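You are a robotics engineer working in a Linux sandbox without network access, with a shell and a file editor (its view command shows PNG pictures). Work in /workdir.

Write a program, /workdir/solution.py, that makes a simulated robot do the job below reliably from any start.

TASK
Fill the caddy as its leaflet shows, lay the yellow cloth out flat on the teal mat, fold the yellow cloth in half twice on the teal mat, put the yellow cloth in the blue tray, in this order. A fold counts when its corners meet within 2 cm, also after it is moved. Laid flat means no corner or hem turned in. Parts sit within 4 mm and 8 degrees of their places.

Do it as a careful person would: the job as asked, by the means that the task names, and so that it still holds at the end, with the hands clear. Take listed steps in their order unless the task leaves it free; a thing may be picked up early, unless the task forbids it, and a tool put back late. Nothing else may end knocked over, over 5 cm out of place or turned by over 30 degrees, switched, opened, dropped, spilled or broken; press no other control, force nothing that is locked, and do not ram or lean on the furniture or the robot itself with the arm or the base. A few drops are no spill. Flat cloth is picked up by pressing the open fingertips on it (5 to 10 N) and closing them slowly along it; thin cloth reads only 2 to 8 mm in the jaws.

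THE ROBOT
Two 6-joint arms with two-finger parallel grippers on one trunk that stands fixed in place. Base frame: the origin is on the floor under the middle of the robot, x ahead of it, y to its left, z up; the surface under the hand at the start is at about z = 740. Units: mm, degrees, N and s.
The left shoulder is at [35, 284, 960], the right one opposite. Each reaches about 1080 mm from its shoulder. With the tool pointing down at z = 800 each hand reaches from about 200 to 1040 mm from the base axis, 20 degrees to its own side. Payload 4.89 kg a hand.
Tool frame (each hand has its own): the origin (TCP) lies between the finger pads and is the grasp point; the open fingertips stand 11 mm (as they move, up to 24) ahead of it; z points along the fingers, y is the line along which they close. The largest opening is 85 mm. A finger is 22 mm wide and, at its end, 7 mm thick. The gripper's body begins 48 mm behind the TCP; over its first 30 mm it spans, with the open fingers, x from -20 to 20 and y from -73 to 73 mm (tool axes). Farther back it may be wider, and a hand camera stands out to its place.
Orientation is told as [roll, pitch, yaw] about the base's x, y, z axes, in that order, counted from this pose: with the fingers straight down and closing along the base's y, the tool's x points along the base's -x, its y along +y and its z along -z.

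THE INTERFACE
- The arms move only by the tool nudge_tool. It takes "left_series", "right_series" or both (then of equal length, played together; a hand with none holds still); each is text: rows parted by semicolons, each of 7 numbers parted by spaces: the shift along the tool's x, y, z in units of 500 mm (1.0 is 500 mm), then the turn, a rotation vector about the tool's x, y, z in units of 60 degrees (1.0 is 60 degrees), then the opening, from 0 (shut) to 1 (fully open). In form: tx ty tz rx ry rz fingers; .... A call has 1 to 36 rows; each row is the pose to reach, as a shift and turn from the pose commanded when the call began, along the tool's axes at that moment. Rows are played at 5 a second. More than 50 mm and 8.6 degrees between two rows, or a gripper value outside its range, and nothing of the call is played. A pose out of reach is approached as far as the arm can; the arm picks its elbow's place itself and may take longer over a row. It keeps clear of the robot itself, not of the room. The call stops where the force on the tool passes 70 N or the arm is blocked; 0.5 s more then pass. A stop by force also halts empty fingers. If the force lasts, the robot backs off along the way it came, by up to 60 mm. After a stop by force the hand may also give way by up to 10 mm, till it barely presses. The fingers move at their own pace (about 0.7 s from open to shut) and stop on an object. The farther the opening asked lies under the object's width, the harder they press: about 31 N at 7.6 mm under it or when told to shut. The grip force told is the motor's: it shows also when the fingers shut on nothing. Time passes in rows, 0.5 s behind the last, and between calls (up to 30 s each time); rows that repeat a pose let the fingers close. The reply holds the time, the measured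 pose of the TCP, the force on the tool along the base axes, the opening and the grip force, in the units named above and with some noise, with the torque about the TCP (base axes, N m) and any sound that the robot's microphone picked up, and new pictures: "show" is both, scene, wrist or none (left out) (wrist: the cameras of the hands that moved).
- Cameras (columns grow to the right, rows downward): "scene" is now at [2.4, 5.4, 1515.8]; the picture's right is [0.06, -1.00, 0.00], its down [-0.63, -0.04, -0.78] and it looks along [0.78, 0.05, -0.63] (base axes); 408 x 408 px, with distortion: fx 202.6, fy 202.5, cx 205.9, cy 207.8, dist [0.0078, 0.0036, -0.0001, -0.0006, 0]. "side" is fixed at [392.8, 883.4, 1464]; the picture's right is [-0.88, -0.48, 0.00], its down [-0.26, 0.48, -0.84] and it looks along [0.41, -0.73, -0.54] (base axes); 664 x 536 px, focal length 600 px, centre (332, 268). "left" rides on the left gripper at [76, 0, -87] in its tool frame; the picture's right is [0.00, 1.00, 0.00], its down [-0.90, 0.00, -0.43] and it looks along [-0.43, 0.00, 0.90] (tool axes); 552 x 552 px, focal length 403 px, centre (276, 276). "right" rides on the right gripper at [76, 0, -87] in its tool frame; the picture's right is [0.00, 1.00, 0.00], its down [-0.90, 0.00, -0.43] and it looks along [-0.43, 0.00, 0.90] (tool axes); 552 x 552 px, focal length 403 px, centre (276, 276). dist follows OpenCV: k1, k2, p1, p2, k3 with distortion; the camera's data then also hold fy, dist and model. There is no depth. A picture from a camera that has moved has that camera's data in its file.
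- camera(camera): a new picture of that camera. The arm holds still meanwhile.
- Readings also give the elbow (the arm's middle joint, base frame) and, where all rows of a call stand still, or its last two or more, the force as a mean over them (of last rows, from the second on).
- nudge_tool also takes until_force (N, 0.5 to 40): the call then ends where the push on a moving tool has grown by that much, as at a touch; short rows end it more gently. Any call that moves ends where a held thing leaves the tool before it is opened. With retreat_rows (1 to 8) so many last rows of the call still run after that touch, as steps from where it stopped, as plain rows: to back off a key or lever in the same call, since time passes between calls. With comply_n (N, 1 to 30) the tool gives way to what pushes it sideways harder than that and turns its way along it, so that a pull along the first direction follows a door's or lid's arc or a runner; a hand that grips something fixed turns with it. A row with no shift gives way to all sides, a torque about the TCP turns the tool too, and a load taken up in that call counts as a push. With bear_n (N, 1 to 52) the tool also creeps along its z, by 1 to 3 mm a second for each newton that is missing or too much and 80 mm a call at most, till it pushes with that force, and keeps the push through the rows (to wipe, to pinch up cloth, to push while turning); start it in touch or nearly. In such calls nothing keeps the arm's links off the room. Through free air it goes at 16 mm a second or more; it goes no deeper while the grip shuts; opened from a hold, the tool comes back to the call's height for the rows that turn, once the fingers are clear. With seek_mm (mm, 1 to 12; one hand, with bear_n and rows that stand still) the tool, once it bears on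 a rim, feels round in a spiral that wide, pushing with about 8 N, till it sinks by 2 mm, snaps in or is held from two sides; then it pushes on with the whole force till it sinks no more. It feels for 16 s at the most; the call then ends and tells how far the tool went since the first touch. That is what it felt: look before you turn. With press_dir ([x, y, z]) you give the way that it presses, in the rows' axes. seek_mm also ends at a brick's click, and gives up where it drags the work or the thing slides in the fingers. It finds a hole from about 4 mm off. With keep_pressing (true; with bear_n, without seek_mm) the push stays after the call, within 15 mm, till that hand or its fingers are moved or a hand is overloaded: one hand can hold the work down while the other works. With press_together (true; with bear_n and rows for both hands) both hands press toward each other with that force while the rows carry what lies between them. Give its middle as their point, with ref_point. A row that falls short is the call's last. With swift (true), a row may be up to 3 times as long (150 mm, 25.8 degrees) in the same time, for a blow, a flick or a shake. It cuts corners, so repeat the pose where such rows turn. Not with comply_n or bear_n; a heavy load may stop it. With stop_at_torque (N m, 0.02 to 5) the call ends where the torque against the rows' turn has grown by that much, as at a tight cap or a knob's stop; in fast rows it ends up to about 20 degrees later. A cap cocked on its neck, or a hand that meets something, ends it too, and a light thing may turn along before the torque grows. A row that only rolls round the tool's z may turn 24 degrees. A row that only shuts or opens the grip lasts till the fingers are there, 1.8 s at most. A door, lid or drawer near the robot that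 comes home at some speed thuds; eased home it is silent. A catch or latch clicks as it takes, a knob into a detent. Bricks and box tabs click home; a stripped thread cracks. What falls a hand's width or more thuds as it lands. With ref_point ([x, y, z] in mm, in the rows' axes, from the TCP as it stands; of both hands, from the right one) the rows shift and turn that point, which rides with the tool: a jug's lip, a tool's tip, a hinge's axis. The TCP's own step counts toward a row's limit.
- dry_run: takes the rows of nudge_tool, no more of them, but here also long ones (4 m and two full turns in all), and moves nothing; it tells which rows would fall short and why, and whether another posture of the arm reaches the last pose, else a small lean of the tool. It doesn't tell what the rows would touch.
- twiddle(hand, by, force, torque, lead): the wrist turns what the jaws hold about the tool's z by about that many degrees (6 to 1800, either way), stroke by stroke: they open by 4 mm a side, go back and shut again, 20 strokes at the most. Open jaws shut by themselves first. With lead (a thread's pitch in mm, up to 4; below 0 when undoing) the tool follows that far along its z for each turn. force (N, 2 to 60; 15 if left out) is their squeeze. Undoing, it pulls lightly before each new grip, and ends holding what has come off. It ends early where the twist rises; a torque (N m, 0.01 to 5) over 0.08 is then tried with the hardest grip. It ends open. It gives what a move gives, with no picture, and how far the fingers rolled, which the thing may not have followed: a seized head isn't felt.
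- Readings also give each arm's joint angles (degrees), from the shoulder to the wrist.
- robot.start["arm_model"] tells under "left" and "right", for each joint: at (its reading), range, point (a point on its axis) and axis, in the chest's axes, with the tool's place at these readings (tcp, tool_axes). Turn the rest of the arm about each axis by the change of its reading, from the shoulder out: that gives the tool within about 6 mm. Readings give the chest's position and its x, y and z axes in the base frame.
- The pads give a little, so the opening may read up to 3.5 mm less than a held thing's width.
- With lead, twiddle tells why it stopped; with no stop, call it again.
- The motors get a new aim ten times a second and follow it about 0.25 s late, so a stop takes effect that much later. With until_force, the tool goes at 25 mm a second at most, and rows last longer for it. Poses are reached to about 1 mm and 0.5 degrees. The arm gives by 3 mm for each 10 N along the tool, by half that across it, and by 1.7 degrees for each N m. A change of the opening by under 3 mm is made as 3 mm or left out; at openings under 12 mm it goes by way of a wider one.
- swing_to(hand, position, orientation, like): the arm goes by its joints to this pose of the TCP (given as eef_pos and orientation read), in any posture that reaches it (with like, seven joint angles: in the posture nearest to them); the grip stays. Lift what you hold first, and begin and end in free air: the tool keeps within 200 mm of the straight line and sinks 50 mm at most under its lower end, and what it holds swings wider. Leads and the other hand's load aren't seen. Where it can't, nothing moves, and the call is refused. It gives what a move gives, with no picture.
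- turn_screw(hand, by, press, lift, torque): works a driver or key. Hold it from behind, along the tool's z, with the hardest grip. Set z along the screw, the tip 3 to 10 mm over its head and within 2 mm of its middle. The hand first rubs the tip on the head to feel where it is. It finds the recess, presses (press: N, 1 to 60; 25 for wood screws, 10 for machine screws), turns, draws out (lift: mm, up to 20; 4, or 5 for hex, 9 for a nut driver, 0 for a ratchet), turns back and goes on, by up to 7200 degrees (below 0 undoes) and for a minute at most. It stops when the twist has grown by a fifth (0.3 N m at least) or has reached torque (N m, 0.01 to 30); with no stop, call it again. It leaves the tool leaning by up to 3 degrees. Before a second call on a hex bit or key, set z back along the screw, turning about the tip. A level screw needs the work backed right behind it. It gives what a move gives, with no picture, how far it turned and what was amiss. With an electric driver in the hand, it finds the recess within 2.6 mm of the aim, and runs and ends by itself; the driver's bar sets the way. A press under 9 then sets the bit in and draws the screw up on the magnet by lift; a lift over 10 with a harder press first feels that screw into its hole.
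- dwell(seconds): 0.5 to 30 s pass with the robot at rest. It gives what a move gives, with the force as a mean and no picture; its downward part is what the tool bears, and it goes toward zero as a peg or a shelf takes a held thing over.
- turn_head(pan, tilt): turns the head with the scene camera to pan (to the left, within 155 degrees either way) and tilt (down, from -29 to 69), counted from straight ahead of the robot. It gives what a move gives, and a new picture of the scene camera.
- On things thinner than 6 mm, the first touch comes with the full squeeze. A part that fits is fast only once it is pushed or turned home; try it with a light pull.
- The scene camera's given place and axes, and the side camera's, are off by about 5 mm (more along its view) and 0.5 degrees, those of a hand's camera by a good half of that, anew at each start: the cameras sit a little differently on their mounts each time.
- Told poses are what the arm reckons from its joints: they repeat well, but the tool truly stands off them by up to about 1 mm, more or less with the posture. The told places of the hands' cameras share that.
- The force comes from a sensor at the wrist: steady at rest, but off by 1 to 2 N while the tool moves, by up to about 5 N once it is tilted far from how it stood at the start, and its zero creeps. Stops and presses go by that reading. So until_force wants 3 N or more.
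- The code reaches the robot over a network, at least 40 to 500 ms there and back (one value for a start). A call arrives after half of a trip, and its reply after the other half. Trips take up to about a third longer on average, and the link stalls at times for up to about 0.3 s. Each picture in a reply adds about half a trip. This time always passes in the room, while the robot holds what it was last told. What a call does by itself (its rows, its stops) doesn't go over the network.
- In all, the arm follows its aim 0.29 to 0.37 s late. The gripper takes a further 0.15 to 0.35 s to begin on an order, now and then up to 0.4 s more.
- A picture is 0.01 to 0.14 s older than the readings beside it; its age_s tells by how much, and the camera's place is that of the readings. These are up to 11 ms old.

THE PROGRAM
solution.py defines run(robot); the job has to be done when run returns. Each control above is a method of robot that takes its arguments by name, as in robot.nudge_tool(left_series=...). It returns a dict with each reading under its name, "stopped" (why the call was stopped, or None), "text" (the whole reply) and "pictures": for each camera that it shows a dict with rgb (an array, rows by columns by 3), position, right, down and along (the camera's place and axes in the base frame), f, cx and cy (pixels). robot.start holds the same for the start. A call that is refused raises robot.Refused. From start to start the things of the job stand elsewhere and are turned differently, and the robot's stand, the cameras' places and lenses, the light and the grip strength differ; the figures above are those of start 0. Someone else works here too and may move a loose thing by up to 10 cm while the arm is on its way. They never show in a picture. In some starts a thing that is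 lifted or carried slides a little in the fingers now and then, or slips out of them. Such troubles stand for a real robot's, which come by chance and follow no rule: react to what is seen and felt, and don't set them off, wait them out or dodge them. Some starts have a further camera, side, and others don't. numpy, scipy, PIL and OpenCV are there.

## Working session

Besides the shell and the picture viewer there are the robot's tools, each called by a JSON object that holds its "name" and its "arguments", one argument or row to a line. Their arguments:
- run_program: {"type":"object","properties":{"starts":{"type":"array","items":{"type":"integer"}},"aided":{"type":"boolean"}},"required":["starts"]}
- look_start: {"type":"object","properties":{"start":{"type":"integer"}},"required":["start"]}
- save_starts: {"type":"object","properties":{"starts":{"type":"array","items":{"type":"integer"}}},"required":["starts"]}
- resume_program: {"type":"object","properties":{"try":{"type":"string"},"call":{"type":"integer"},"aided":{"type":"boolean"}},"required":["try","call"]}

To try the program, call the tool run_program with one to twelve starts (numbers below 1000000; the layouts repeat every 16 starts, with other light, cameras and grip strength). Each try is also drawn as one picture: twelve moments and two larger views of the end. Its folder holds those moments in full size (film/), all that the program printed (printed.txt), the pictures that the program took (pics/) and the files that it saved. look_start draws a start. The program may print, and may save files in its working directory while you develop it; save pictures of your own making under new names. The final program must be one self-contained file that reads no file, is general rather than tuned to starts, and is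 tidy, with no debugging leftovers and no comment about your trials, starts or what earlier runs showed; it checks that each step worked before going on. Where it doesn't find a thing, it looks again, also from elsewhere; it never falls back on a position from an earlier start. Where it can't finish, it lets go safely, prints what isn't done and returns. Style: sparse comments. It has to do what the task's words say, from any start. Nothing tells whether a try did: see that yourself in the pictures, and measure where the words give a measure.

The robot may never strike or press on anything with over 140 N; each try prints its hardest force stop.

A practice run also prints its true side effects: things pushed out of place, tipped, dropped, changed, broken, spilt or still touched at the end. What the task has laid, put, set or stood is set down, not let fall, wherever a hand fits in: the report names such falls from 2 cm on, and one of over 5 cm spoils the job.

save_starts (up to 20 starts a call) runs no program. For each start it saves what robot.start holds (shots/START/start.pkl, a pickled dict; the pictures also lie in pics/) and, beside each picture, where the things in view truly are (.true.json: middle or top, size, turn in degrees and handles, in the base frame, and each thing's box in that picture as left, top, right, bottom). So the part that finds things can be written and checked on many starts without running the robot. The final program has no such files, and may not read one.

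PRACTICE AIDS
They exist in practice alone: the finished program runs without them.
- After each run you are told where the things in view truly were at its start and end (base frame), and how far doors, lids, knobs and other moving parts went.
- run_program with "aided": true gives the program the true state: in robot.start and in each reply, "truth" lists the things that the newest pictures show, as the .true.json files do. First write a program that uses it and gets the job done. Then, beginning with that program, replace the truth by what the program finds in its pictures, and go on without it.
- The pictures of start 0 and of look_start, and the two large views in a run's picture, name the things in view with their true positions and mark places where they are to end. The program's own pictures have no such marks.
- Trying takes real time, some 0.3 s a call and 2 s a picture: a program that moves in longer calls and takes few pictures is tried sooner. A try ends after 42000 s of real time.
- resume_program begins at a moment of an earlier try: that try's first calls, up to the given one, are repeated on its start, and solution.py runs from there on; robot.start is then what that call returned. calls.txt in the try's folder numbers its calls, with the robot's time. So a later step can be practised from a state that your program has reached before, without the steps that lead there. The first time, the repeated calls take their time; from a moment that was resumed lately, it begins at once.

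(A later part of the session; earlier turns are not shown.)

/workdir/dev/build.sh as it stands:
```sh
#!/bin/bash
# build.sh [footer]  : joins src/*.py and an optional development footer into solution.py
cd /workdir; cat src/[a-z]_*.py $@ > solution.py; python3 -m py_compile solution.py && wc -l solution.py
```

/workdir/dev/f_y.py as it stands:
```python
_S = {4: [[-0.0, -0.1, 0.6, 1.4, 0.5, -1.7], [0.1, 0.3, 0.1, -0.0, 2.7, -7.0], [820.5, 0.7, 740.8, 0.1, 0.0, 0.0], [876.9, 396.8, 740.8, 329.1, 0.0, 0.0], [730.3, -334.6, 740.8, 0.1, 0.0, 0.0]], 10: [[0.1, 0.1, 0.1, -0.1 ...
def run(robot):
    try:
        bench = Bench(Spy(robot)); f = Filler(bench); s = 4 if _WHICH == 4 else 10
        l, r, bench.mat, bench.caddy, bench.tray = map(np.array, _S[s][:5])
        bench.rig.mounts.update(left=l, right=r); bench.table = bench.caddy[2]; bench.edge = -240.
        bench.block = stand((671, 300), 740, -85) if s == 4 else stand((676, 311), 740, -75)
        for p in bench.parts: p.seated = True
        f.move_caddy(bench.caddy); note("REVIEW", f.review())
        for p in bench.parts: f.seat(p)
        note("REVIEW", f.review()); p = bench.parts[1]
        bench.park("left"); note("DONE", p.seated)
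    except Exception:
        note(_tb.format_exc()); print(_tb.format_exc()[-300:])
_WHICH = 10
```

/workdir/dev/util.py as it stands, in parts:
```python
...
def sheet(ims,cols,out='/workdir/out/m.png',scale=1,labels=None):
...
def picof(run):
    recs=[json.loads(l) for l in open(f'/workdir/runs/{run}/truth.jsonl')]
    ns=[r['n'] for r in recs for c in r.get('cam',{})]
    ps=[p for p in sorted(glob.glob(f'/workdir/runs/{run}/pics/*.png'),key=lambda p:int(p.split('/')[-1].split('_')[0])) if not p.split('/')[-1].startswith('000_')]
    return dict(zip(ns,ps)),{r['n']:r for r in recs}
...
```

{"name": "resume_program", "arguments": {
  "try": "080_start10",
  "call": 416,
  "aided": true
}}

```text
start 10: the program ran to its end; ended at 1333 s after 60 calls; force stops 0; side effects: none; picture: runs/084_start10/film.png
truly, at the start (base frame, mm): pouring caddy middle [911.0, 379.0, 762.0], turned -98.0 degrees; three-well mould middle [624.0, -85.0, 750.0], turned -128.0 degrees; pink silicone cup middle [897.0, -70.0, 773.0], turned -158.0 degrees; pink mica pot middle [830.0, 149.0, 762.0], turned 12.0 degrees; pink stirring rod middle [684.0, 283.0, 800.0], turned 15.0 degrees; white silicone cup middle [740.0, -137.0, 773.0], turned -103.0 degrees; white mica pot middle [758.0, -47.0, 762.0], turned -63.0 degrees; white stirring rod middle [669.0, 338.0, 800.0], turned 15.0 degrees; yellow cloth middle [938.0, -380.0, 765.0], its own corners [[866.0, -401.0, 742.0], [942.0, -492.0, 746.0], [889.0, -453.0, 769.0], [926.0, -274.0, 741.0]], 21% lying open; teal mat top [820.0, 0.0, 742.0], turned -90.0 degrees; pour tray top [730.0, -335.0, 744.0], turned -90.0 degrees; rod block middle [676.0, 311.0, 757.0], turned -75.0 degrees; blue tray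 middle [730.0, -335.0, 751.0], turned -90.0 degrees
truly, at the end (base frame, mm): pouring caddy middle [912.0, 379.0, 762.0], turned -98.0 degrees; three-well mould middle [866.0, 385.0, 760.0], turned -98.0 degrees; pink silicone cup middle [964.0, 450.0, 783.0], turned 19.0 degrees; pink mica pot middle [877.0, 470.0, 772.0], turned 116.0 degrees; pink stirring rod middle [965.0, 395.0, 807.0], turned -20.0 degrees; white silicone cup middle [943.0, 295.0, 783.0], turned -47.0 degrees; white mica pot middle [854.0, 300.0, 772.0], turned -162.0 degrees; white stirring rod middle [958.0, 348.0, 807.0], turned 80.0 degrees; yellow cloth middle [938.0, -380.0, 765.0], its own corners [[866.0, -401.0, 742.0], [942.0, -492.0, 746.0], [889.0, -453.0, 769.0], [926.0, -274.0, 741.0]], 21% lying open; teal mat top [820.0, 0.0, 742.0], turned -90.0 degrees; pour tray top [730.0, -335.0, 744.0], turned -90.0 degrees; rod block middle [676.0, 311.0, 757.0], turned -75.0 degrees; blue tray middle [730.0, -335.0, 751.0], turned -90.0 degrees
```

```bash
cd /workdir; dev/build.sh dev/f_common.py dev/f_y.py
```

```text
2451 solution.py
```

{"name": "resume_program", "arguments": {
  "try": "082_start10",
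  "call": 479,
  "aided": true
}}

```text
start 10: the program ran to its end; ended at 1595 s after 84 calls; force stops 0; side effects: none; picture: runs/085_start10/film.png
truly, at the start (base frame, mm): pouring caddy middle [911.0, 379.0, 762.0], turned -98.0 degrees; three-well mould middle [624.0, -85.0, 750.0], turned -128.0 degrees; pink silicone cup middle [897.0, -70.0, 773.0], turned -158.0 degrees; pink mica pot middle [830.0, 149.0, 762.0], turned 12.0 degrees; pink stirring rod middle [684.0, 283.0, 800.0], turned 15.0 degrees; white silicone cup middle [740.0, -137.0, 773.0], turned -103.0 degrees; white mica pot middle [758.0, -47.0, 762.0], turned -63.0 degrees; white stirring rod middle [669.0, 338.0, 800.0], turned 15.0 degrees; yellow cloth middle [938.0, -380.0, 765.0], its own corners [[866.0, -401.0, 742.0], [942.0, -492.0, 746.0], [889.0, -453.0, 769.0], [926.0, -274.0, 741.0]], 21% lying open; teal mat top [820.0, 0.0, 742.0], turned -90.0 degrees; pour tray top [730.0, -335.0, 744.0], turned -90.0 degrees; rod block middle [676.0, 311.0, 757.0], turned -75.0 degrees; blue tray middle [730.0, -335.0, 751.0], turned -90.0 degrees
truly, at the end (base frame, mm): pouring caddy middle [912.0, 379.0, 762.0], turned -98.0 degrees; three-well mould middle [865.0, 385.0, 760.0], turned -98.0 degrees; pink silicone cup middle [963.0, 450.0, 783.0], turned 19.0 degrees; pink mica pot middle [876.0, 470.0, 772.0], turned 116.0 degrees; pink stirring rod middle [730.0, 167.0, 747.0], turned -78.0 degrees; white silicone cup middle [943.0, 295.0, 783.0], turned -46.0 degrees; white mica pot middle [854.0, 299.0, 772.0], turned 143.0 degrees; white stirring rod middle [958.0, 349.0, 807.0], turned 80.0 degrees; yellow cloth middle [938.0, -380.0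, 765.0], its own corners [[866.0, -401.0, 742.0], [942.0, -492.0, 746.0], [889.0, -453.0, 769.0], [926.0, -274.0, 741.0]], 21% lying open; teal mat top [820.0, 0.0, 742.0], turned -90.0 degrees; pour tray top [730.0, -335.0, 744.0], turned -90.0 degrees; rod block middle [676.0, 311.0, 757.0], turned -75.0 degrees; blue tray middle [730.0, -335.0, 751.0], turned -90.0 degrees
```

```bash
cd /workdir; sed -E 's/ [0-9]+s [0-9]+r\]/]/; s/\.0\b//g' runs/085_start10/log.txt | cut -c1-130 | head -60
```

```text
[2] confirm purple mould True [-0.3 0.3 0 -0.1] | 
[2] confirm white pot False [-1.1 0.9 0 0 ] | 
[2] confirm pink pot True [-0.1 0.2 0 0 ] | 
[2] confirm white cup True [-0.1 -0.9 0 0 ] | 
[2] confirm pink cup True [0.1 -0.5 0 0 ] | 
[6] confirm white pot False [1.6 0.3 0 0 ] | 
[10] confirm white pot False [-6.1 -9.2 0 0 ] | 
[21] stray white pot 190 [848.1 291.2] 0.88 [840.8 216.9 760.5] [2 -1 -100] | 
[27] stray white pot 50 [840.8 216.9] 0.89 [840.7 217.1 760.8] [2 1 -100] | 
[27] found white pot True [840.7 217.1 781.3 0 -0 180 ] | 
[27] REVIEW False | 
[27] bring white pot right False (40.6, 5, 12.29, 7, 0, -137, 0, 10) 330 315 [840.7 217.1 781.3 0 -0 180 ] | 
[32] gripped 39.5 20.7 None | 
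[33] lifted 39.5 20.6 None | 
[35] carried 39.5 20.7 | 
[37] down [0.3 0.5 2.3] [-0.9 -0.3 -1.2] | 
[49] stray white pot 190 [690.2 -89.5] 0.87 [688.9 -89.9 763.2] [-71 71 3] | 
[55] stray white pot 50 [688.9 -89.9] 0.85 [689 -89.8 762.9] [-71 70 1] | 
[55] found white pot True [703.6 -104.1 762.5 135.6 -62 -63.3] | 
[55] bring white pot right False (41.5, 5, 32, 7, 0, -47, 0, 19) 316 340 [703.6 -104.1 762.5 135.6 -62 -63.3] | 
[60] gripped 41.6 21.2 None | 
[61] lifted 41.6 21 None | 
[63] carried 41.6 20.6 | 
[65] down [-0.2 0.3 -0.9] [-0.8 -0.3 0 ] | 
[67] bring white pot left True (41.5, 5, 32, 7, 0, 0, 0, 19) 330 413 [690.2 -89.5 742.5 0 0 0 ] | 
[70] seen [0.5 0.2 0 0 ] | 
[73] gripped 42 21 None | 
[74] lifted 42 20.7 None | 
[76] carried 42 20.6 | 
[76] hold 1 [0.5 -0.2 0 0 0 0 ] | 
[76] caddy [0.2 0.2 0 -0.2] [1 1] | 
[78] down [0.2 -0.2 -0.1] [-0.5 -0.6 -0.2] | 
[81] confirm white pot True [0.2 -0.4 0 0 ] | 
[83] confirm purple mould True [-0.3 0 0 -0.1] | 
[83] confirm white pot True [0.3 -0.7 0 0 ] | 
[83] confirm pink pot True [-0.2 -0 0 0 ] | 
[83] confirm white cup True [0.1 -0.9 0 0 ] | 
[83] confirm pink cup True [-0.1 -0.4 0 0 ] | 
[83] REVIEW True | 
[84] DONE True | 
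```

```bash
cd /workdir/dev; python3 - <<'E'
from util import *
import glob
P,R=picof('085_start10'); last=None
for n,r in R.items():
    t=[t['centre'] for t in r.get('truth') or [] if t['name']=='pink stirring rod']
    if n<3 and r['name']!='camera': print(n,r['left_eef_pos'],r['left_orientation'],r['left_finger_gap'],r['stopped'])
    if t and t!=last: print(n,t)
    last=t or last
ps=sorted(glob.glob('/workdir/runs/085_start10/pics/*.png'),key=lambda p:int(p.split('/')[-1].split('_')[0])); print(ps[:4])
qs=sorted(glob.glob('/workdir/runs/082_start10/pics/*.png'),key=lambda p:int(p.split('/')[-1].split('_')[0]))
sheet([qs[-1]]+ps[:2],3,scale=.8)
E
sed -n '474,482p' ../runs/085_start10/calls.txt | tr '\n' ';'; echo;  sed -n '474,482p' ../runs/082_start10/calls.txt | tr '\n' ';'; diff <(head -479 ../runs/085_start10/calls.txt) <(head -479 ../runs/082_start10/calls.txt) | head -5
```

```text
1 [877.8, 375.6, 978.7] [0.3, 0.0, 6.4] 85.0 None
2 [[730.0, 167.0, 747.0]]
['/workdir/runs/085_start10/pics/540_left.png', '/workdir/runs/085_start10/pics/542_left.png', '/workdir/runs/085_start10/pics/544_left.png', '/workdir/runs/085_start10/pics/546_left.png']
474 1342.2 s camera;475 1345.1 s nudge_tool;476 1349.8 s nudge_tool;477 1351.9 s nudge_tool;478 1354.3 s nudge_tool;479 1354.8 s camera;480 1360.0 s nudge_tool;481 1360.5 s camera;482 1362.6 s nudge_tool;
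474 1343.1 s camera;475 1346.0 s nudge_tool;476 1350.2 s nudge_tool;477 1352.0 s nudge_tool;478 1354.5 s nudge_tool;479 1355.0 s camera;480 1360.4 s nudge_tool;439,479c439,479
< 439 1225.6 s nudge_tool
< 440 1226.2 s camera
< 441 1228.5 s nudge_tool
< 442 1231.2 s nudge_tool
```

View /workdir/out/m.png

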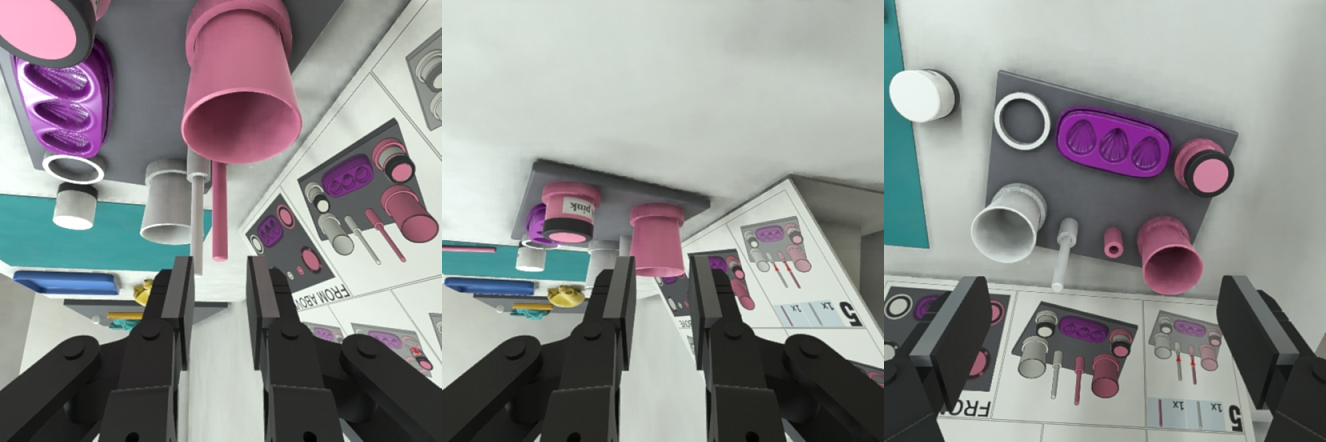

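```bash
cd /workdir/dev; python3 t_plan.py | tr '\n' '|'; echo; python3 mock.py 0,11 2>&1 | grep "^start"; cd ..; rm -rf dev/old/src_086; cp -r src dev/old/src_086; python3 dev/clean.py; awk 'length>130' solution.py | wc -l; grep -n "note(\|print(\|open(\|truth" solution.py; python3 -m pyflakes solution.py 2>&1 | head; python3 -c "import solution"; grep -n "TILT_X\|TILT_Y" solution.py; grep -n "#" solution.py | grep -v -- "-----" | cut -c1-150; diff <(cat dev/old/clean_075.py) solution.py | grep -c '^[<>]'
```

```text
0 lS0 lS0 lS0 lS17 lS0 lS0 lS0 |1 lm-17 lS0 lS0 lS0 lS0 lS0 lS0 |2 lS0 lS0 lS9 lS0 lS0 lS0 lS0 |3 lS0 lS0 lS9 lS0 lS0 lS0 lS0 |4 lS0 lS0 lS0 lS0 lS0 lS0 lS0 |5 lS0 lS0 lS9 lS0 lS0 lS0 lS0 |6 lS9 lS0 lS0 lS0 lS9 lS-9 lS-9 |7 lS0 lS0 lS9 lS0 lS0 lS0 lS0 |8 lS0 lS0 lS9 lS0 lS0 lS0 lS0 |9 lS17 lS0 lS0 lS0 lS0 lS0 lS0 |10 lS0 lS0 lS0 lS0 lS17 lS-9 lS-9 |11 rm9 lS0 lS25 lS9 rS17 lS0 lS0 |12 lS0 lS0 lS9 lS0 lS0 lS0 lS0 |13 lS0 lS0 lS0 lS9 lS9 lS0 lS0 |14 lS0 lS0 lS0 lS0 lS0 lS0 lS0 |15 lS0 lS0 lS9 lS0 lS9 lS0 lS0 |
start 0 0.0 ok 218 566 7
start 11 -200.0 ok 205 542 7
2311 lines; longest 129 ; >130: 0
never used: {'TILT_X', 'TILT_Y'} False
0
2303:        print(f"Stopped: {trouble}. Not done:", "; ".join(missing + list(Cloth.STEPS[cloth.done if cloth else 0:])))
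python3.13: No module named pyflakes
278:X, Y, Z, YAW, TILT_X, TILT_Y = np.eye(6)
400:# how far behind the mat's middle the leaflet stands at the least
405:# length, radius at the foot, radius at the top
440:        # share of the length, share of the radius, angle from the side that faces the camera
503:            # Each pose is tried as it is, end for end, and at twelve poses nearby.
543:        # Its seat is purple too: where the patch ends at the seat's rim, the mould may end sooner.
808:                # The leaflet leans back behind the mat.
823:        # A loose part may have been moved into the way since it was seen, so a load passes above its height.
970:    height: float  # of the held point on the part
971:    ahead: float  # how far ahead of the TCP that point lies
972:    along: float = 0.0  # how far it lies from the mould's middle
973:    lean: float = 0.0  # the tool's lean and bank are counted from the part's own upright
985:    # the usual clasp, height, radius
1036:            # It narrows toward its ends.
1052:        # The fingertips go no lower than the part does.
1060:            # Let go aslant on its end or its side, it falls flat. Failing that, it stays upside down for now.
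1179:    # -- seeing the parts
1211:                # The leaflet has pictures of the parts.
1232:            # Its ends look alike; most likely its foot is the one that is nearer to where the foot was.
1302:    # -- planning
1311:            # Leaning further would bring the wrist too near the table, unless it is before the table's edge.
1320:                        # From this side the rod's foot is seen against the bare plate.
1374:    # -- handling
1571:        # How much it looks like one of the cloth's own corners, lying flat.
1741:    # -- a pinch from above
1780:    # -- at the table's edge
1822:    # -- in the air
1863:    # How deep a hem lies in the jaws, and how far from its corners it is held for folding and for spreading.
1888:    # -- looking
1946:    # -- taking
2020:            # How far a drooping hem hangs cannot be seen, so it comes back onto the table first.
2024:        # On the way back the fingertips lean, so as to ride up over the mat's edge.
2030:                # Fingertips that step off the mat would drag the top layer alone.
2057:        # The stack's far hem tells how much of it droops over the edge.
2073:                # A crease that stands on end keeps the jaws from gripping the layers around it.
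2108:    # -- spreading
2151:                # The holding arm is in the way.
2195:    # -- folding
2215:            # One layer may stand out sideways beyond the corner of the other.
2239:        # Two layers reach farther as they settle.
2268:        # The free corners stay off the table, and the tray's far rim combs them straight.
292
```

```bash
cd /workdir; sed -i 's/^X, Y, Z, YAW, TILT_X, TILT_Y = np.eye(6)/X, Y, Z, YAW = np.eye(6)[:4]/' src/b_view.py; rm -rf dev/old/src_086; cp -r src dev/old/src_086; python3 dev/clean.py; python3 -c "import solution"; cp solution.py dev/old/clean_086.py
```

```text
2311 lines; longest 129 ; >130: 0
never used: set() False
```

{"name": "run_program", "arguments": {
  "starts": [114,115,116,117,118,119,120,121,122,123,124,125]
}}

```text
start 114: the program ran to its end; ended at 777 s after 328 calls; force stops 0; side effects: none; picture: runs/086_start114/film.png
truly, at the start (base frame, mm): pouring caddy middle [872.0, 392.0, 762.0], turned -68.0 degrees; three-well mould middle [881.0, 78.0, 750.0], turned -19.0 degrees; pink silicone cup middle [729.0, 196.0, 773.0], turned -57.0 degrees; pink mica pot middle [854.0, -30.0, 762.0], turned -94.0 degrees; pink stirring rod middle [669.0, 284.0, 800.0], turned -21.0 degrees; white silicone cup middle [700.0, -109.0, 773.0], turned -5.0 degrees; white mica pot middle [870.0, 175.0, 762.0], turned -87.0 degrees; white stirring rod middle [689.0, 337.0, 800.0], turned -21.0 degrees; yellow cloth middle [958.0, -337.0, 766.0], its own corners [[901.0, -353.0, 746.0], [967.0, -440.0, 749.0], [917.0, -349.0, 783.0], [956.0, -204.0, 741.0]], 22% lying open; teal mat top [820.0, 0.0, 742.0], turned -90.0 degrees; pour tray top [730.0, -335.0, 744.0], turned -90.0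 degrees; rod block middle [679.0, 311.0, 757.0], turned -111.0 degrees; blue tray middle [730.0, -335.0, 751.0], turned -90.0 degrees
truly, at the end (base frame, mm): pouring caddy middle [872.0, 392.0, 762.0], turned -68.0 degrees; three-well mould middle [829.0, 374.0, 760.0], turned -68.0 degrees; pink silicone cup middle [882.0, 479.0, 783.0], turned -69.0 degrees; pink mica pot middle [796.0, 454.0, 772.0], turned -113.0 degrees; pink stirring rod middle [910.0, 433.0, 807.0], turned -129.0 degrees; white silicone cup middle [940.0, 335.0, 783.0], turned -3.0 degrees; white mica pot middle [860.0, 294.0, 772.0], turned -115.0 degrees; white stirring rod middle [927.0, 388.0, 807.0], turned -169.0 degrees; yellow cloth middle [728.0, -337.0, 746.0], its own corners [[800.0, -408.0, 746.0], [800.0, -405.0, 745.0], [798.0, -406.0, 745.0], [797.0, -406.0, 748.0]], 27% lying open; teal mat top [820.0, 0.0, 742.0], turned -90.0 degrees; pour tray top [730.0, -335.0, 744.0], turned -90.0 degrees; rod block middle [679.0, 311.0, 757.0], turned -111.0 degrees; blue tray middle [730.0, -335.0, 751.0], turned -90.0 degrees

start 115: the program ran to its end; ended at 962 s after 391 calls; force stops 0; side effects: none; picture: runs/086_start115/film.png
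truly, at the start (base frame, mm): pouring caddy middle [857.0, 603.0, 762.0], turned 168.0 degrees; three-well mould middle [876.0, 88.0, 750.0], turned -162.0 degrees; pink silicone cup middle [886.0, 303.0, 773.0], turned 136.0 degrees; pink mica pot middle [726.0, 116.0, 762.0], turned -56.0 degrees; pink stirring rod middle [634.0, 433.0, 800.0], turned -1.0 degrees; white silicone cup middle [675.0, 349.0, 773.0], turned -83.0 degrees; white mica pot middle [735.0, 225.0, 762.0], turned 131.0 degrees; white stirring rod middle [635.0, 489.0, 800.0], turned -1.0 degrees; yellow cloth middle [959.0, -214.0, 761.0], its own corners [[880.0, -217.0, 741.0], [910.0, -323.0, 752.0], [971.0, -279.0, 795.0], [999.0, -83.0, 741.0]], 30% lying open; teal mat top [820.0, 150.0, 742.0], turned -90.0 degrees; pour tray top [730.0, -185.0, 744.0], turned -90.0 degrees; rod block middle [634.0, 461.0, 757.0], turned -91.0 degrees; blue tray middle [730.0, -185.0, 751.0], turned -90.0 degrees
truly, at the end (base frame, mm): pouring caddy middle [857.0, 603.0, 762.0], turned 168.0 degrees; three-well mould middle [867.0, 649.0, 760.0], turned 168.0 degrees; pink silicone cup middle [924.0, 546.0, 783.0], turned 155.0 degrees; pink mica pot middle [950.0, 631.0, 772.0], turned -28.0 degrees; pink stirring rod middle [869.0, 550.0, 807.0], turned 18.0 degrees; white silicone cup middle [772.0, 578.0, 783.0], turned -74.0 degrees; white mica pot middle [783.0, 667.0, 772.0], turned 153.0 degrees; white stirring rod middle [822.0, 559.0, 807.0], turned 8.0 degrees; yellow cloth middle [727.0, -186.0, 746.0], its own corners [[800.0, -254.0, 747.0], [799.0, -254.0, 746.0], [796.0, -257.0, 745.0], [798.0, -256.0, 747.0]], 27% lying open; teal mat top [820.0, 150.0, 742.0], turned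 -90.0 degrees; pour tray top [730.0, -185.0, 744.0], turned -90.0 degrees; rod block middle [634.0, 461.0, 757.0], turned -91.0 degrees; blue tray middle [730.0, -185.0, 751.0], turned -90.0 degrees

start 116: the program ran to its end; ended at 1224 s after 524 calls; force stops 0; side effects: none; picture: runs/086_start116/film.png
truly, at the start (base frame, mm): pouring caddy middle [876.0, 397.0, 762.0], turned -30.0 degrees; three-well mould middle [870.0, 27.0, 750.0], turned 90.0 degrees; pink silicone cup middle [750.0, 107.0, 773.0], turned -6.0 degrees; pink mica pot middle [736.0, -65.0, 762.0], turned 111.0 degrees; pink stirring rod middle [673.0, 272.0, 800.0], turned 5.0 degrees; white silicone cup middle [656.0, 150.0, 773.0], turned -59.0 degrees; white mica pot middle [900.0, 182.0, 762.0], turned 57.0 degrees; white stirring rod middle [669.0, 328.0, 800.0], turned 5.0 degrees; yellow cloth middle [992.0, -373.0, 761.0], its own corners [[938.0, -397.0, 747.0], [1024.0, -474.0, 755.0], [1074.0, -416.0, 786.0], [963.0, -240.0, 741.0]], 25% lying open; teal mat top [820.0, 0.0, 742.0], turned -90.0 degrees; pour tray top [730.0, -335.0, 744.0], turned -90.0 degrees; rod block middle [671.0, 300.0, 757.0], turned -85.0 degrees; blue tray middle [730.0, -335.0, 751.0], turned -90.0 degrees
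truly, at the end (base frame, mm): pouring caddy middle [876.0, 397.0, 762.0], turned -30.0 degrees; three-well mould middle [853.0, 356.0, 760.0], turned -30.0 degrees; pink silicone cup middle [830.0, 472.0, 783.0], turned 12.0 degrees; pink mica pot middle [778.0, 400.0, 772.0], turned 140.0 degrees; pink stirring rod middle [881.0, 451.0, 807.0], turned -64.0 degrees; white silicone cup middle [965.0, 393.0, 783.0], turned -35.0 degrees; white mica pot middle [927.0, 312.0, 772.0], turned 67.0 degrees; white stirring rod middle [922.0, 428.0, 807.0], turned -84.0 degrees; yellow cloth middle [728.0, -333.0, 747.0], its own corners [[798.0, -264.0, 745.0], [789.0, -261.0, 745.0], [799.0, -262.0, 748.0], [800.0, -266.0, 746.0]], 26% lying open; teal mat top [820.0, 0.0, 742.0], turned -90.0 degrees; pour tray top [729.0, -335.0, 744.0], turned -90.0 degrees; rod block middle [671.0, 300.0, 757.0], turned -85.0 degrees; blue tray middle [729.0, -335.0, 751.0], turned -90.0 degrees

start 117: the program ran to its end; ended at 890 s after 378 calls; force stops 0; side effects: none; picture: runs/086_start117/film.png
truly, at the start (base frame, mm): pouring caddy middle [894.0, 521.0, 762.0], turned 104.0 degrees; three-well mould middle [755.0, 160.0, 750.0], turned -10.0 degrees; pink silicone cup middle [707.0, 57.0, 773.0], turned -32.0 degrees; pink mica pot middle [969.0, 168.0, 762.0], turned 134.0 degrees; pink stirring rod middle [652.0, 350.0, 800.0], turned -8.0 degrees; white silicone cup middle [799.0, -57.0, 773.0], turned -155.0 degrees; white mica pot middle [705.0, 236.0, 762.0], turned 54.0 degrees; white stirring rod middle [660.0, 406.0, 800.0], turned -8.0 degrees; yellow cloth middle [975.0, -199.0, 758.0], its own corners [[913.0, -185.0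, 741.0], [937.0, -309.0, 741.0], [969.0, -299.0, 741.0], [1067.0, -85.0, 741.0]], 31% lying open; teal mat top [820.0, 100.0, 742.0], turned -90.0 degrees; pour tray top [730.0, -235.0, 744.0], turned -90.0 degrees; rod block middle [656.0, 378.0, 757.0], turned -98.0 degrees; blue tray middle [730.0, -235.0, 751.0], turned -90.0 degrees
truly, at the end (base frame, mm): pouring caddy middle [894.0, 521.0, 762.0], turned 104.0 degrees; three-well mould middle [940.0, 533.0, 760.0], turned 103.0 degrees; pink silicone cup middle [872.0, 435.0, 783.0], turned -37.0 degrees; pink mica pot middle [960.0, 450.0, 772.0], turned 108.0 degrees; pink stirring rod middle [851.0, 486.0, 807.0], turned -4.0 degrees; white silicone cup middle [834.0, 586.0, 783.0], turned -80.0 degrees; white mica pot middle [919.0, 616.0, 772.0], turned 128.0 degrees; white stirring rod middle [839.0, 532.0, 807.0], turned 6.0 degrees; yellow cloth middle [725.0, -237.0, 746.0], its own corners [[798.0, -305.0, 746.0], [799.0, -304.0, 745.0], [795.0, -306.0, 745.0], [797.0, -307.0, 747.0]], 26% lying open; teal mat top [820.0, 100.0, 742.0], turned -90.0 degrees; pour tray top [730.0, -235.0, 744.0], turned -90.0 degrees; rod block middle [656.0, 378.0, 757.0], turned -98.0 degrees; blue tray middle [730.0, -235.0, 751.0], turned -90.0 degrees

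start 118: the program ran to its end; ended at 788 s after 348 calls; force stops 0; side effects: none; picture: runs/086_start118/film.png
truly, at the start (base frame, mm): pouring caddy middle [906.0, 602.0, 762.0], turned -97.0 degrees; three-well mould middle [874.0, 244.0, 750.0], turned -80.0 degrees; pink silicone cup middle [783.0, 276.0, 773.0], turned 179.0 degrees; pink mica pot middle [906.0, 110.0, 762.0], turned -49.0 degrees; pink stirring rod middle [685.0, 500.0, 800.0], turned -28.0 degrees; white silicone cup middle [688.0, 347.0, 773.0], turned -108.0 degrees; white mica pot middle [723.0, 63.0, 762.0], turned -12.0 degrees; white stirring rod middle [712.0, 550.0, 800.0], turned -28.0 degrees; yellow cloth middle [959.0, -151.0, 762.0], its own corners [[894.0, -136.0, 741.0], [931.0, -242.0, 756.0], [1002.0, -158.0, 767.0], [1000.0, -22.0, 741.0]], 25% lying open; teal mat top [820.0, 200.0, 742.0], turned -90.0 degrees; pour tray top [730.0, -135.0, 744.0], turned -90.0 degrees; rod block middle [698.0, 525.0, 757.0], turned -118.0 degrees; blue tray middle [730.0, -135.0, 751.0], turned -90.0 degrees
truly, at the end (base frame, mm): pouring caddy middle [906.0, 602.0, 762.0], turned -97.0 degrees; three-well mould middle [860.0, 607.0, 760.0], turned -97.0 degrees; pink silicone cup middle [957.0, 674.0, 783.0], turned -137.0 degrees; pink mica pot middle [870.0, 693.0, 772.0], turned 14.0 degrees; pink stirring rod middle [958.0, 620.0, 807.0], turned 105.0 degrees; white silicone cup middle [939.0, 519.0, 783.0], turned -85.0 degrees; white mica pot middle [849.0, 522.0, 772.0], turned 61.0 degrees; white stirring rod middle [953.0, 572.0, 807.0], turned 95.0 degrees; yellow cloth middle [731.0, -139.0, 746.0], its own corners [[798.0,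 -211.0, 746.0], [798.0, -213.0, 745.0], [799.0, -211.0, 747.0], [803.0, -210.0, 746.0]], 26% lying open; teal mat top [820.0, 200.0, 742.0], turned -90.0 degrees; pour tray top [730.0, -135.0, 744.0], turned -90.0 degrees; rod block middle [698.0, 525.0, 757.0], turned -118.0 degrees; blue tray middle [730.0, -135.0, 751.0], turned -90.0 degrees

start 119: the program ran to its end; ended at 788 s after 352 calls; force stops 0; side effects: none; picture: runs/086_start119/film.png
truly, at the start (base frame, mm): pouring caddy middle [879.0, 517.0, 762.0], turned 165.0 degrees; three-well mould middle [808.0, -54.0, 750.0], turned -15.0 degrees; pink silicone cup middle [690.0, 229.0, 773.0], turned 69.0 degrees; pink mica pot middle [920.0, 185.0, 762.0], turned 30.0 degrees; pink stirring rod middle [651.0, 403.0, 800.0], turned -15.0 degrees; white silicone cup middle [761.0, 112.0, 773.0], turned -66.0 degrees; white mica pot middle [865.0, 99.0, 762.0], turned 176.0 degrees; white stirring rod middle [665.0, 457.0, 800.0], turned -15.0 degrees; yellow cloth middle [971.0, -245.0, 762.0], its own corners [[905.0, -247.0, 753.0], [953.0, -346.0, 748.0], [910.0, -248.0, 756.0], [1039.0, -139.0, 741.0]], 21% lying open; teal mat top [820.0, 100.0, 742.0], turned -90.0 degrees; pour tray top [730.0, -235.0, 744.0], turned -90.0 degrees; rod block middle [658.0, 430.0, 757.0], turned -105.0 degrees; blue tray middle [730.0, -235.0, 751.0], turned -90.0 degrees
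truly, at the end (base frame, mm): pouring caddy middle [879.0, 517.0, 762.0], turned 165.0 degrees; three-well mould middle [891.0, 561.0, 760.0], turned 165.0 degrees; pink silicone cup middle [944.0, 456.0, 783.0], turned 85.0 degrees; pink mica pot middle [974.0, 541.0, 772.0], turned 56.0 degrees; pink stirring rod middle [889.0, 462.0, 807.0], turned 1.0 degrees; white silicone cup middle [793.0, 496.0, 783.0], turned -40.0 degrees; white mica pot middle [808.0, 585.0, 772.0], turned -159.0 degrees; white stirring rod middle [843.0, 475.0, 807.0], turned 1.0 degrees; yellow cloth middle [730.0, -237.0, 746.0], its own corners [[800.0, -308.0, 746.0], [797.0, -309.0, 745.0], [800.0, -307.0, 745.0], [804.0, -303.0, 746.0]], 27% lying open; teal mat top [820.0, 100.0, 742.0], turned -90.0 degrees; pour tray top [730.0, -235.0, 744.0], turned -90.0 degrees; rod block middle [658.0, 430.0, 757.0], turned -105.0 degrees; blue tray middle [730.0, -235.0, 751.0], turned -90.0 degrees

start 120: the program ran to its end; ended at 842 s after 371 calls; force stops 0; side effects: none; picture: runs/086_start120/film.png
truly, at the start (base frame, mm): pouring caddy middle [869.0, 429.0, 762.0], turned 25.0 degrees; three-well mould middle [798.0, 189.0, 750.0], turned 57.0 degrees; pink silicone cup middle [678.0, 8.0, 773.0], turned -138.0 degrees; pink mica pot middle [901.0, 15.0, 762.0], turned -165.0 degrees; pink stirring rod middle [659.0, 371.0, 800.0], turned -9.0 degrees; white silicone cup middle [646.0, 181.0, 773.0], turned 12.0 degrees; white mica pot middle [792.0, 15.0, 762.0], turned 128.0 degrees; white stirring rod middle [667.0, 426.0, 800.0], turned -9.0 degrees; yellow cloth middle [955.0, -251.0, 757.0], its own corners [[892.0, -263.0, 741.0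], [957.0, -366.0, 741.0], [973.0, -349.0, 762.0], [1005.0, -122.0, 742.0]], 31% lying open; teal mat top [820.0, 50.0, 742.0], turned -90.0 degrees; pour tray top [730.0, -285.0, 744.0], turned -90.0 degrees; rod block middle [663.0, 398.0, 757.0], turned -99.0 degrees; blue tray middle [730.0, -285.0, 751.0], turned -90.0 degrees
truly, at the end (base frame, mm): pouring caddy middle [869.0, 429.0, 762.0], turned 25.0 degrees; three-well mould middle [889.0, 388.0, 760.0], turned 25.0 degrees; pink silicone cup middle [781.0, 434.0, 783.0], turned -103.0 degrees; pink mica pot middle [811.0, 350.0, 772.0], turned -145.0 degrees; pink stirring rod middle [826.0, 464.0, 807.0], turned -33.0 degrees; white silicone cup middle [922.0, 500.0, 783.0], turned 40.0 degrees; white mica pot middle [967.0, 423.0, 772.0], turned 154.0 degrees; white stirring rod middle [870.0, 485.0, 807.0], turned -44.0 degrees; yellow cloth middle [726.0, -291.0, 747.0], its own corners [[794.0, -365.0, 748.0], [787.0, -369.0, 745.0], [797.0, -360.0, 745.0], [792.0, -361.0, 746.0]], 27% lying open; teal mat top [820.0, 50.0, 742.0], turned -90.0 degrees; pour tray top [730.0, -285.0, 744.0], turned -90.0 degrees; rod block middle [663.0, 398.0, 757.0], turned -99.0 degrees; blue tray middle [730.0, -285.0, 751.0], turned -90.0 degrees

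start 121: the program ran to its end; ended at 1084 s after 457 calls; force stops 0; side effects: none; picture: runs/086_start121/film.png
truly, at the start (base frame, mm): pouring caddy middle [871.0, 410.0, 762.0], turned 151.0 degrees; three-well mould middle [885.0, -43.0, 750.0], turned -154.0 degrees; pink silicone cup middle [823.0, 49.0, 773.0], turned -89.0 degrees; pink mica pot middle [836.0, 208.0, 762.0], turned -71.0 degrees; pink stirring rod middle [677.0, 318.0, 800.0], turned 17.0 degrees; white silicone cup middle [763.0, -40.0, 773.0], turned -80.0 degrees; white mica pot middle [896.0, 91.0, 762.0], turned 126.0 degrees; white stirring rod middle [661.0, 372.0, 800.0], turned 17.0 degrees; yellow cloth middle [960.0, -227.0, 759.0], its own corners [[908.0, -252.0, 744.0], [992.0, -316.0, 742.0], [963.0, -274.0, 775.0], [976.0, -96.0, 741.0]], 27% lying open; teal mat top [820.0, 100.0, 742.0], turned -90.0 degrees; pour tray top [730.0, -235.0, 744.0], turned -90.0 degrees; rod block middle [669.0, 345.0, 757.0], turned -73.0 degrees; blue tray middle [730.0, -235.0, 751.0], turned -90.0 degrees
truly, at the end (base frame, mm): pouring caddy middle [871.0, 410.0, 762.0], turned 151.0 degrees; three-well mould middle [893.0, 452.0, 760.0], turned 151.0 degrees; pink silicone cup middle [919.0, 337.0, 783.0], turned -68.0 degrees; pink mica pot middle [969.0, 410.0, 772.0], turned -60.0 degrees; pink stirring rod middle [868.0, 355.0, 807.0], turned 28.0 degrees; white silicone cup middle [782.0, 411.0, 783.0], turned -49.0 degrees; white mica pot middle [818.0, 493.0, 772.0], turned 137.0 degrees; white stirring rod middle [825.0, 378.0, 807.0], turned 38.0 degrees; yellow cloth middle [728.0, -239.0, 746.0], its own corners [[798.0, -309.0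, 745.0], [794.0, -312.0, 745.0], [796.0, -311.0, 746.0], [798.0, -310.0, 746.0]], 26% lying open; teal mat top [820.0, 100.0, 742.0], turned -90.0 degrees; pour tray top [730.0, -235.0, 744.0], turned -90.0 degrees; rod block middle [669.0, 345.0, 757.0], turned -73.0 degrees; blue tray middle [730.0, -235.0, 751.0], turned -90.0 degrees

start 122: the program ran to its end; ended at 1023 s after 430 calls; force stops 0; side effects: none; picture: runs/086_start122/film.png
truly, at the start (base frame, mm): pouring caddy middle [911.0, 379.0, 762.0], turned -98.0 degrees; three-well mould middle [624.0, -85.0, 750.0], turned -128.0 degrees; pink silicone cup middle [897.0, -70.0, 773.0], turned -158.0 degrees; pink mica pot middle [830.0, 149.0, 762.0], turned 12.0 degrees; pink stirring rod middle [684.0, 283.0, 800.0], turned 15.0 degrees; white silicone cup middle [740.0, -137.0, 773.0], turned -103.0 degrees; white mica pot middle [758.0, -47.0, 762.0], turned -63.0 degrees; white stirring rod middle [669.0, 338.0, 800.0], turned 15.0 degrees; yellow cloth middle [938.0, -380.0, 765.0], its own corners [[866.0, -401.0, 742.0], [942.0, -492.0, 746.0], [889.0, -453.0, 769.0], [926.0, -274.0, 741.0]], 21% lying open; teal mat top [820.0, 0.0, 742.0], turned -90.0 degrees; pour tray top [730.0, -335.0, 744.0], turned -90.0 degrees; blue tray middle [730.0, -335.0, 751.0], turned -90.0 degrees; rod block middle [676.0, 311.0, 757.0], turned -75.0 degrees
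truly, at the end (base frame, mm): pouring caddy middle [911.0, 379.0, 762.0], turned -98.0 degrees; three-well mould middle [865.0, 385.0, 760.0], turned -98.0 degrees; pink silicone cup middle [963.0, 450.0, 783.0], turned -86.0 degrees; pink mica pot middle [876.0, 470.0, 772.0], turned 75.0 degrees; pink stirring rod middle [964.0, 396.0, 807.0], turned -160.0 degrees; white silicone cup middle [943.0, 297.0, 783.0], turned -42.0 degrees; white mica pot middle [854.0, 300.0, 772.0], turned 49.0 degrees; white stirring rod middle [958.0, 349.0, 807.0], turned 138.0 degrees; yellow cloth middle [730.0, -344.0, 746.0], its own corners [[795.0, -420.0, 748.0], [793.0, -421.0, 745.0], [794.0, -422.0, 746.0], [798.0, -418.0, 746.0]], 27% lying open; teal mat top [820.0, 0.0, 742.0], turned -90.0 degrees; pour tray top [730.0, -335.0, 744.0], turned -90.0 degrees; rod block middle [676.0, 311.0, 757.0], turned -75.0 degrees; blue tray middle [730.0, -335.0, 751.0], turned -90.0 degrees

start 123: the program ran to its end; ended at 903 s after 409 calls; force stops 0; side effects: none; picture: runs/086_start123/film.png
truly, at the start (base frame, mm): pouring caddy middle [874.0, 144.0, 762.0], turned 143.0 degrees; three-well mould middle [943.0, -182.0, 750.0], turned -42.0 degrees; pink silicone cup middle [784.0, -338.0, 773.0], turned 67.0 degrees; pink mica pot middle [784.0, -256.0, 762.0], turned 27.0 degrees; pink stirring rod middle [630.0, 22.0, 800.0], turned -5.0 degrees; white silicone cup middle [872.0, -64.0, 773.0], turned 111.0 degrees; white mica pot middle [771.0, -146.0, 762.0], turned 103.0 degrees; white stirring rod middle [635.0, 78.0, 800.0], turned -5.0 degrees; yellow cloth middle [1008.0, -530.0, 767.0], its own corners [[928.0, -543.0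, 749.0], [989.0, -647.0, 748.0], [1004.0, -607.0, 780.0], [997.0, -400.0, 741.0]], 21% lying open; teal mat top [820.0, -200.0, 742.0], turned -90.0 degrees; pour tray top [730.0, -535.0, 744.0], turned -90.0 degrees; rod block middle [633.0, 50.0, 757.0], turned -95.0 degrees; blue tray middle [730.0, -535.0, 751.0], turned -90.0 degrees
truly, at the end (base frame, mm): pouring caddy middle [874.0, 144.0, 762.0], turned 143.0 degrees; three-well mould middle [901.0, 182.0, 760.0], turned 143.0 degrees; pink silicone cup middle [911.0, 64.0, 783.0], turned 91.0 degrees; pink mica pot middle [970.0, 130.0, 772.0], turned 62.0 degrees; pink stirring rod middle [863.0, 89.0, 807.0], turned 19.0 degrees; white silicone cup middle [787.0, 157.0, 783.0], turned 125.0 degrees; white mica pot middle [833.0, 233.0, 772.0], turned 127.0 degrees; white stirring rod middle [824.0, 118.0, 807.0], turned 29.0 degrees; yellow cloth middle [727.0, -536.0, 747.0], its own corners [[796.0, -462.0, 745.0], [800.0, -469.0, 748.0], [803.0, -470.0, 747.0], [798.0, -466.0, 747.0]], 27% lying open; teal mat top [820.0, -200.0, 742.0], turned -90.0 degrees; pour tray top [730.0, -535.0, 744.0], turned -90.0 degrees; blue tray middle [730.0, -535.0, 751.0], turned -90.0 degrees; rod block middle [633.0, 50.0, 757.0], turned -95.0 degrees

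start 124: the program ran to its end; ended at 1077 s after 472 calls; force stops 0; side effects: none; picture: runs/086_start124/film.png
truly, at the start (base frame, mm): pouring caddy middle [889.0, 602.0, 762.0], turned 113.0 degrees; three-well mould middle [864.0, 256.0, 750.0], turned 130.0 degrees; pink silicone cup middle [755.0, 335.0, 773.0], turned -108.0 degrees; pink mica pot middle [757.0, 64.0, 762.0], turned 136.0 degrees; pink stirring rod middle [675.0, 451.0, 800.0], turned -3.0 degrees; white silicone cup middle [638.0, 193.0, 773.0], turned 22.0 degrees; white mica pot middle [764.0, 219.0, 762.0], turned 32.0 degrees; white stirring rod middle [678.0, 507.0, 800.0], turned -3.0 degrees; yellow cloth middle [1006.0, -96.0, 763.0], its own corners [[933.0, -108.0, 741.0], [1002.0, -208.0, 748.0], [972.0, -177.0, 767.0], [1030.0, 46.0, 745.0]], 23% lying open; teal mat top [820.0, 200.0, 742.0], turned -90.0 degrees; pour tray top [730.0, -135.0, 744.0], turned -90.0 degrees; rod block middle [676.0, 479.0, 757.0], turned -93.0 degrees; blue tray middle [730.0, -135.0, 751.0], turned -90.0 degrees
truly, at the end (base frame, mm): pouring caddy middle [889.0, 602.0, 762.0], turned 113.0 degrees; three-well mould middle [933.0, 621.0, 760.0], turned 113.0 degrees; pink silicone cup middle [881.0, 514.0, 783.0], turned -120.0 degrees; pink mica pot middle [965.0, 542.0, 772.0], turned 128.0 degrees; pink stirring rod middle [851.0, 561.0, 807.0], turned -10.0 degrees; white silicone cup middle [820.0, 657.0, 783.0], turned 90.0 degrees; white mica pot middle [898.0, 700.0, 772.0], turned 127.0 degrees; white stirring rod middle [833.0, 605.0, 807.0], turned -20.0 degrees; yellow cloth middle [730.0, -140.0, 746.0], its own corners [[801.0, -211.0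, 746.0], [794.0, -213.0, 745.0], [798.0, -210.0, 747.0], [802.0, -209.0, 747.0]], 26% lying open; teal mat top [820.0, 200.0, 742.0], turned -90.0 degrees; pour tray top [730.0, -135.0, 744.0], turned -90.0 degrees; rod block middle [676.0, 479.0, 757.0], turned -93.0 degrees; blue tray middle [730.0, -135.0, 751.0], turned -90.0 degrees

start 125: the program ran to its end; ended at 802 s after 329 calls; force stops 0; side effects: none; picture: runs/086_start125/film.png
truly, at the start (base frame, mm): pouring caddy middle [886.0, 447.0, 762.0], turned -160.0 degrees; three-well mould middle [793.0, -15.0, 750.0], turned 20.0 degrees; pink silicone cup middle [831.0, 171.0, 773.0], turned 139.0 degrees; pink mica pot middle [658.0, 106.0, 762.0], turned -159.0 degrees; pink stirring rod middle [658.0, 333.0, 800.0], turned 21.0 degrees; white silicone cup middle [937.0, 131.0, 773.0], turned -99.0 degrees; white mica pot middle [703.0, 209.0, 762.0], turned -118.0 degrees; white stirring rod middle [637.0, 385.0, 800.0], turned 21.0 degrees; yellow cloth middle [985.0, -227.0, 764.0], its own corners [[918.0, -233.0, 741.0], [997.0, -319.0, 745.0], [968.0, -317.0, 741.0], [972.0, -110.0, 741.0]], 20% lying open; teal mat top [820.0, 100.0, 742.0], turned -90.0 degrees; pour tray top [730.0, -235.0, 744.0], turned -90.0 degrees; rod block middle [648.0, 359.0, 757.0], turned -69.0 degrees; blue tray middle [730.0, -235.0, 751.0], turned -90.0 degrees
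truly, at the end (base frame, mm): pouring caddy middle [886.0, 447.0, 762.0], turned -160.0 degrees; three-well mould middle [871.0, 491.0, 760.0], turned -160.0 degrees; pink silicone cup middle [974.0, 434.0, 783.0], turned 160.0 degrees; pink mica pot middle [951.0, 520.0, 772.0], turned -119.0 degrees; pink stirring rod middle [926.0, 408.0, 807.0], turned 82.0 degrees; white silicone cup middle [827.0, 382.0, 783.0], turned -79.0 degrees; white mica pot middle [789.0, 463.0, 772.0], turned -98.0 degrees; white stirring rod middle [881.0, 392.0, 807.0], turned 91.0 degrees; yellow cloth middle [728.0, -238.0, 746.0], its own corners [[798.0, -310.0, 745.0], [800.0, -307.0, 745.0], [801.0, -307.0, 746.0], [796.0, -310.0, 749.0]], 26% lying open; teal mat top [820.0, 100.0, 742.0], turned -90.0 degrees; pour tray top [730.0, -235.0, 744.0], turned -90.0 degrees; rod block middle [648.0, 359.0, 757.0], turned -69.0 degrees; blue tray middle [730.0, -235.0, 751.0], turned -90.0 degrees
```

```bash
cd /workdir/dev; cat ../runs/086_start*/printed.txt | head; cat stages.py; python3 stages.py 086
```

```text
import sys,os
from util import *
N=load(); globals().update(N)
ims=[];lab=[]
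for d in sorted(glob.glob(f'/workdir/runs/{sys.argv[1]}_start*'),key=lambda d:int(d.split('start')[-1])):
    ps=sorted(glob.glob(d+'/pics/*.png'),key=lambda p:int(p.split('/')[-1].split('_')[0]))
    first=[View(pic(p),white_gains(pic(p))) for p in ps if '/000_' in p and 'side' not in p]
    w,_=next(MAT.candidates(first,np.array([800.,0,740]),600)); y0=round(w[1]/50)*50
    sees=[]
    for a,b in zip(ps,ps[1:]):
        if a.endswith('left.png') and b.endswith('right.png') and '/000_' not in a:
            A,B=(json.load(open(p[:-4]+'.json')) for p in (a,b))
            def z(J):
                C=np.column_stack([J[k] for k in('right','down','along')]); T=C@CAMERA_AXES.T; return np.array(J['position'])-T@CAMERA,T
            (pa,Ta),(pb,Tb)=z(A),z(B)
            if abs(norm(pa-pb)-220)<25 and abs(pa[2]-1000)<25 and pa[0]>600: sees.append((a,b))
    print(d.split('/')[-1],y0,[s[0].split('/')[-1][:3] for s in sees])
    for a,b in (sees[-3:] if len(sys.argv)<3 else sees if d.endswith(sys.argv[2]) else []):
        g=np.arange(-205,205.,1.6); X_,Y_=np.meshgrid(820-g,y0-g,indexing='ij'); P=np.dstack([X_,Y_,np.full(X_.shape,743.)])
        V=[View(pic(p),white_gains(pic(p)),gap=85) for p in (a,b)]
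        I=[v.sample(v.rgb,v.project(P)) for v in V]; K=[v.sample(v.clear,v.project(P))[...,None] for v in V]
        W=[K[0]*(1+(Y_>y0)[...,None]*50),K[1]*(1+(Y_<=y0)[...,None]*50)]
        ims.append(((I[0]*W[0]+I[1]*W[1])/(W[0]+W[1]+1e-6)).clip(0,255)); lab.append(d.split('start')[-1]+':'+a.split('/')[-1][:3])
sheet(ims,6,labels=lab)
086_start114 0 ['276', '305', '335']
086_start115 150 ['341', '370', '399']
086_start116 0 ['480', '509', '538']
086_start117 100 ['327', '356', '386']
086_start118 200 ['294', '323', '353']
086_start119 100 ['299', '328', '357']
086_start120 50 ['267', '321', '349', '379']
086_start121 100 ['412', '440', '469']
086_start122 0 ['383', '412', '442']
086_start123 -200 ['301', '367', '395', '424']
086_start124 200 ['425', '454', '484']
086_start125 100 ['276', '305', '335']
```

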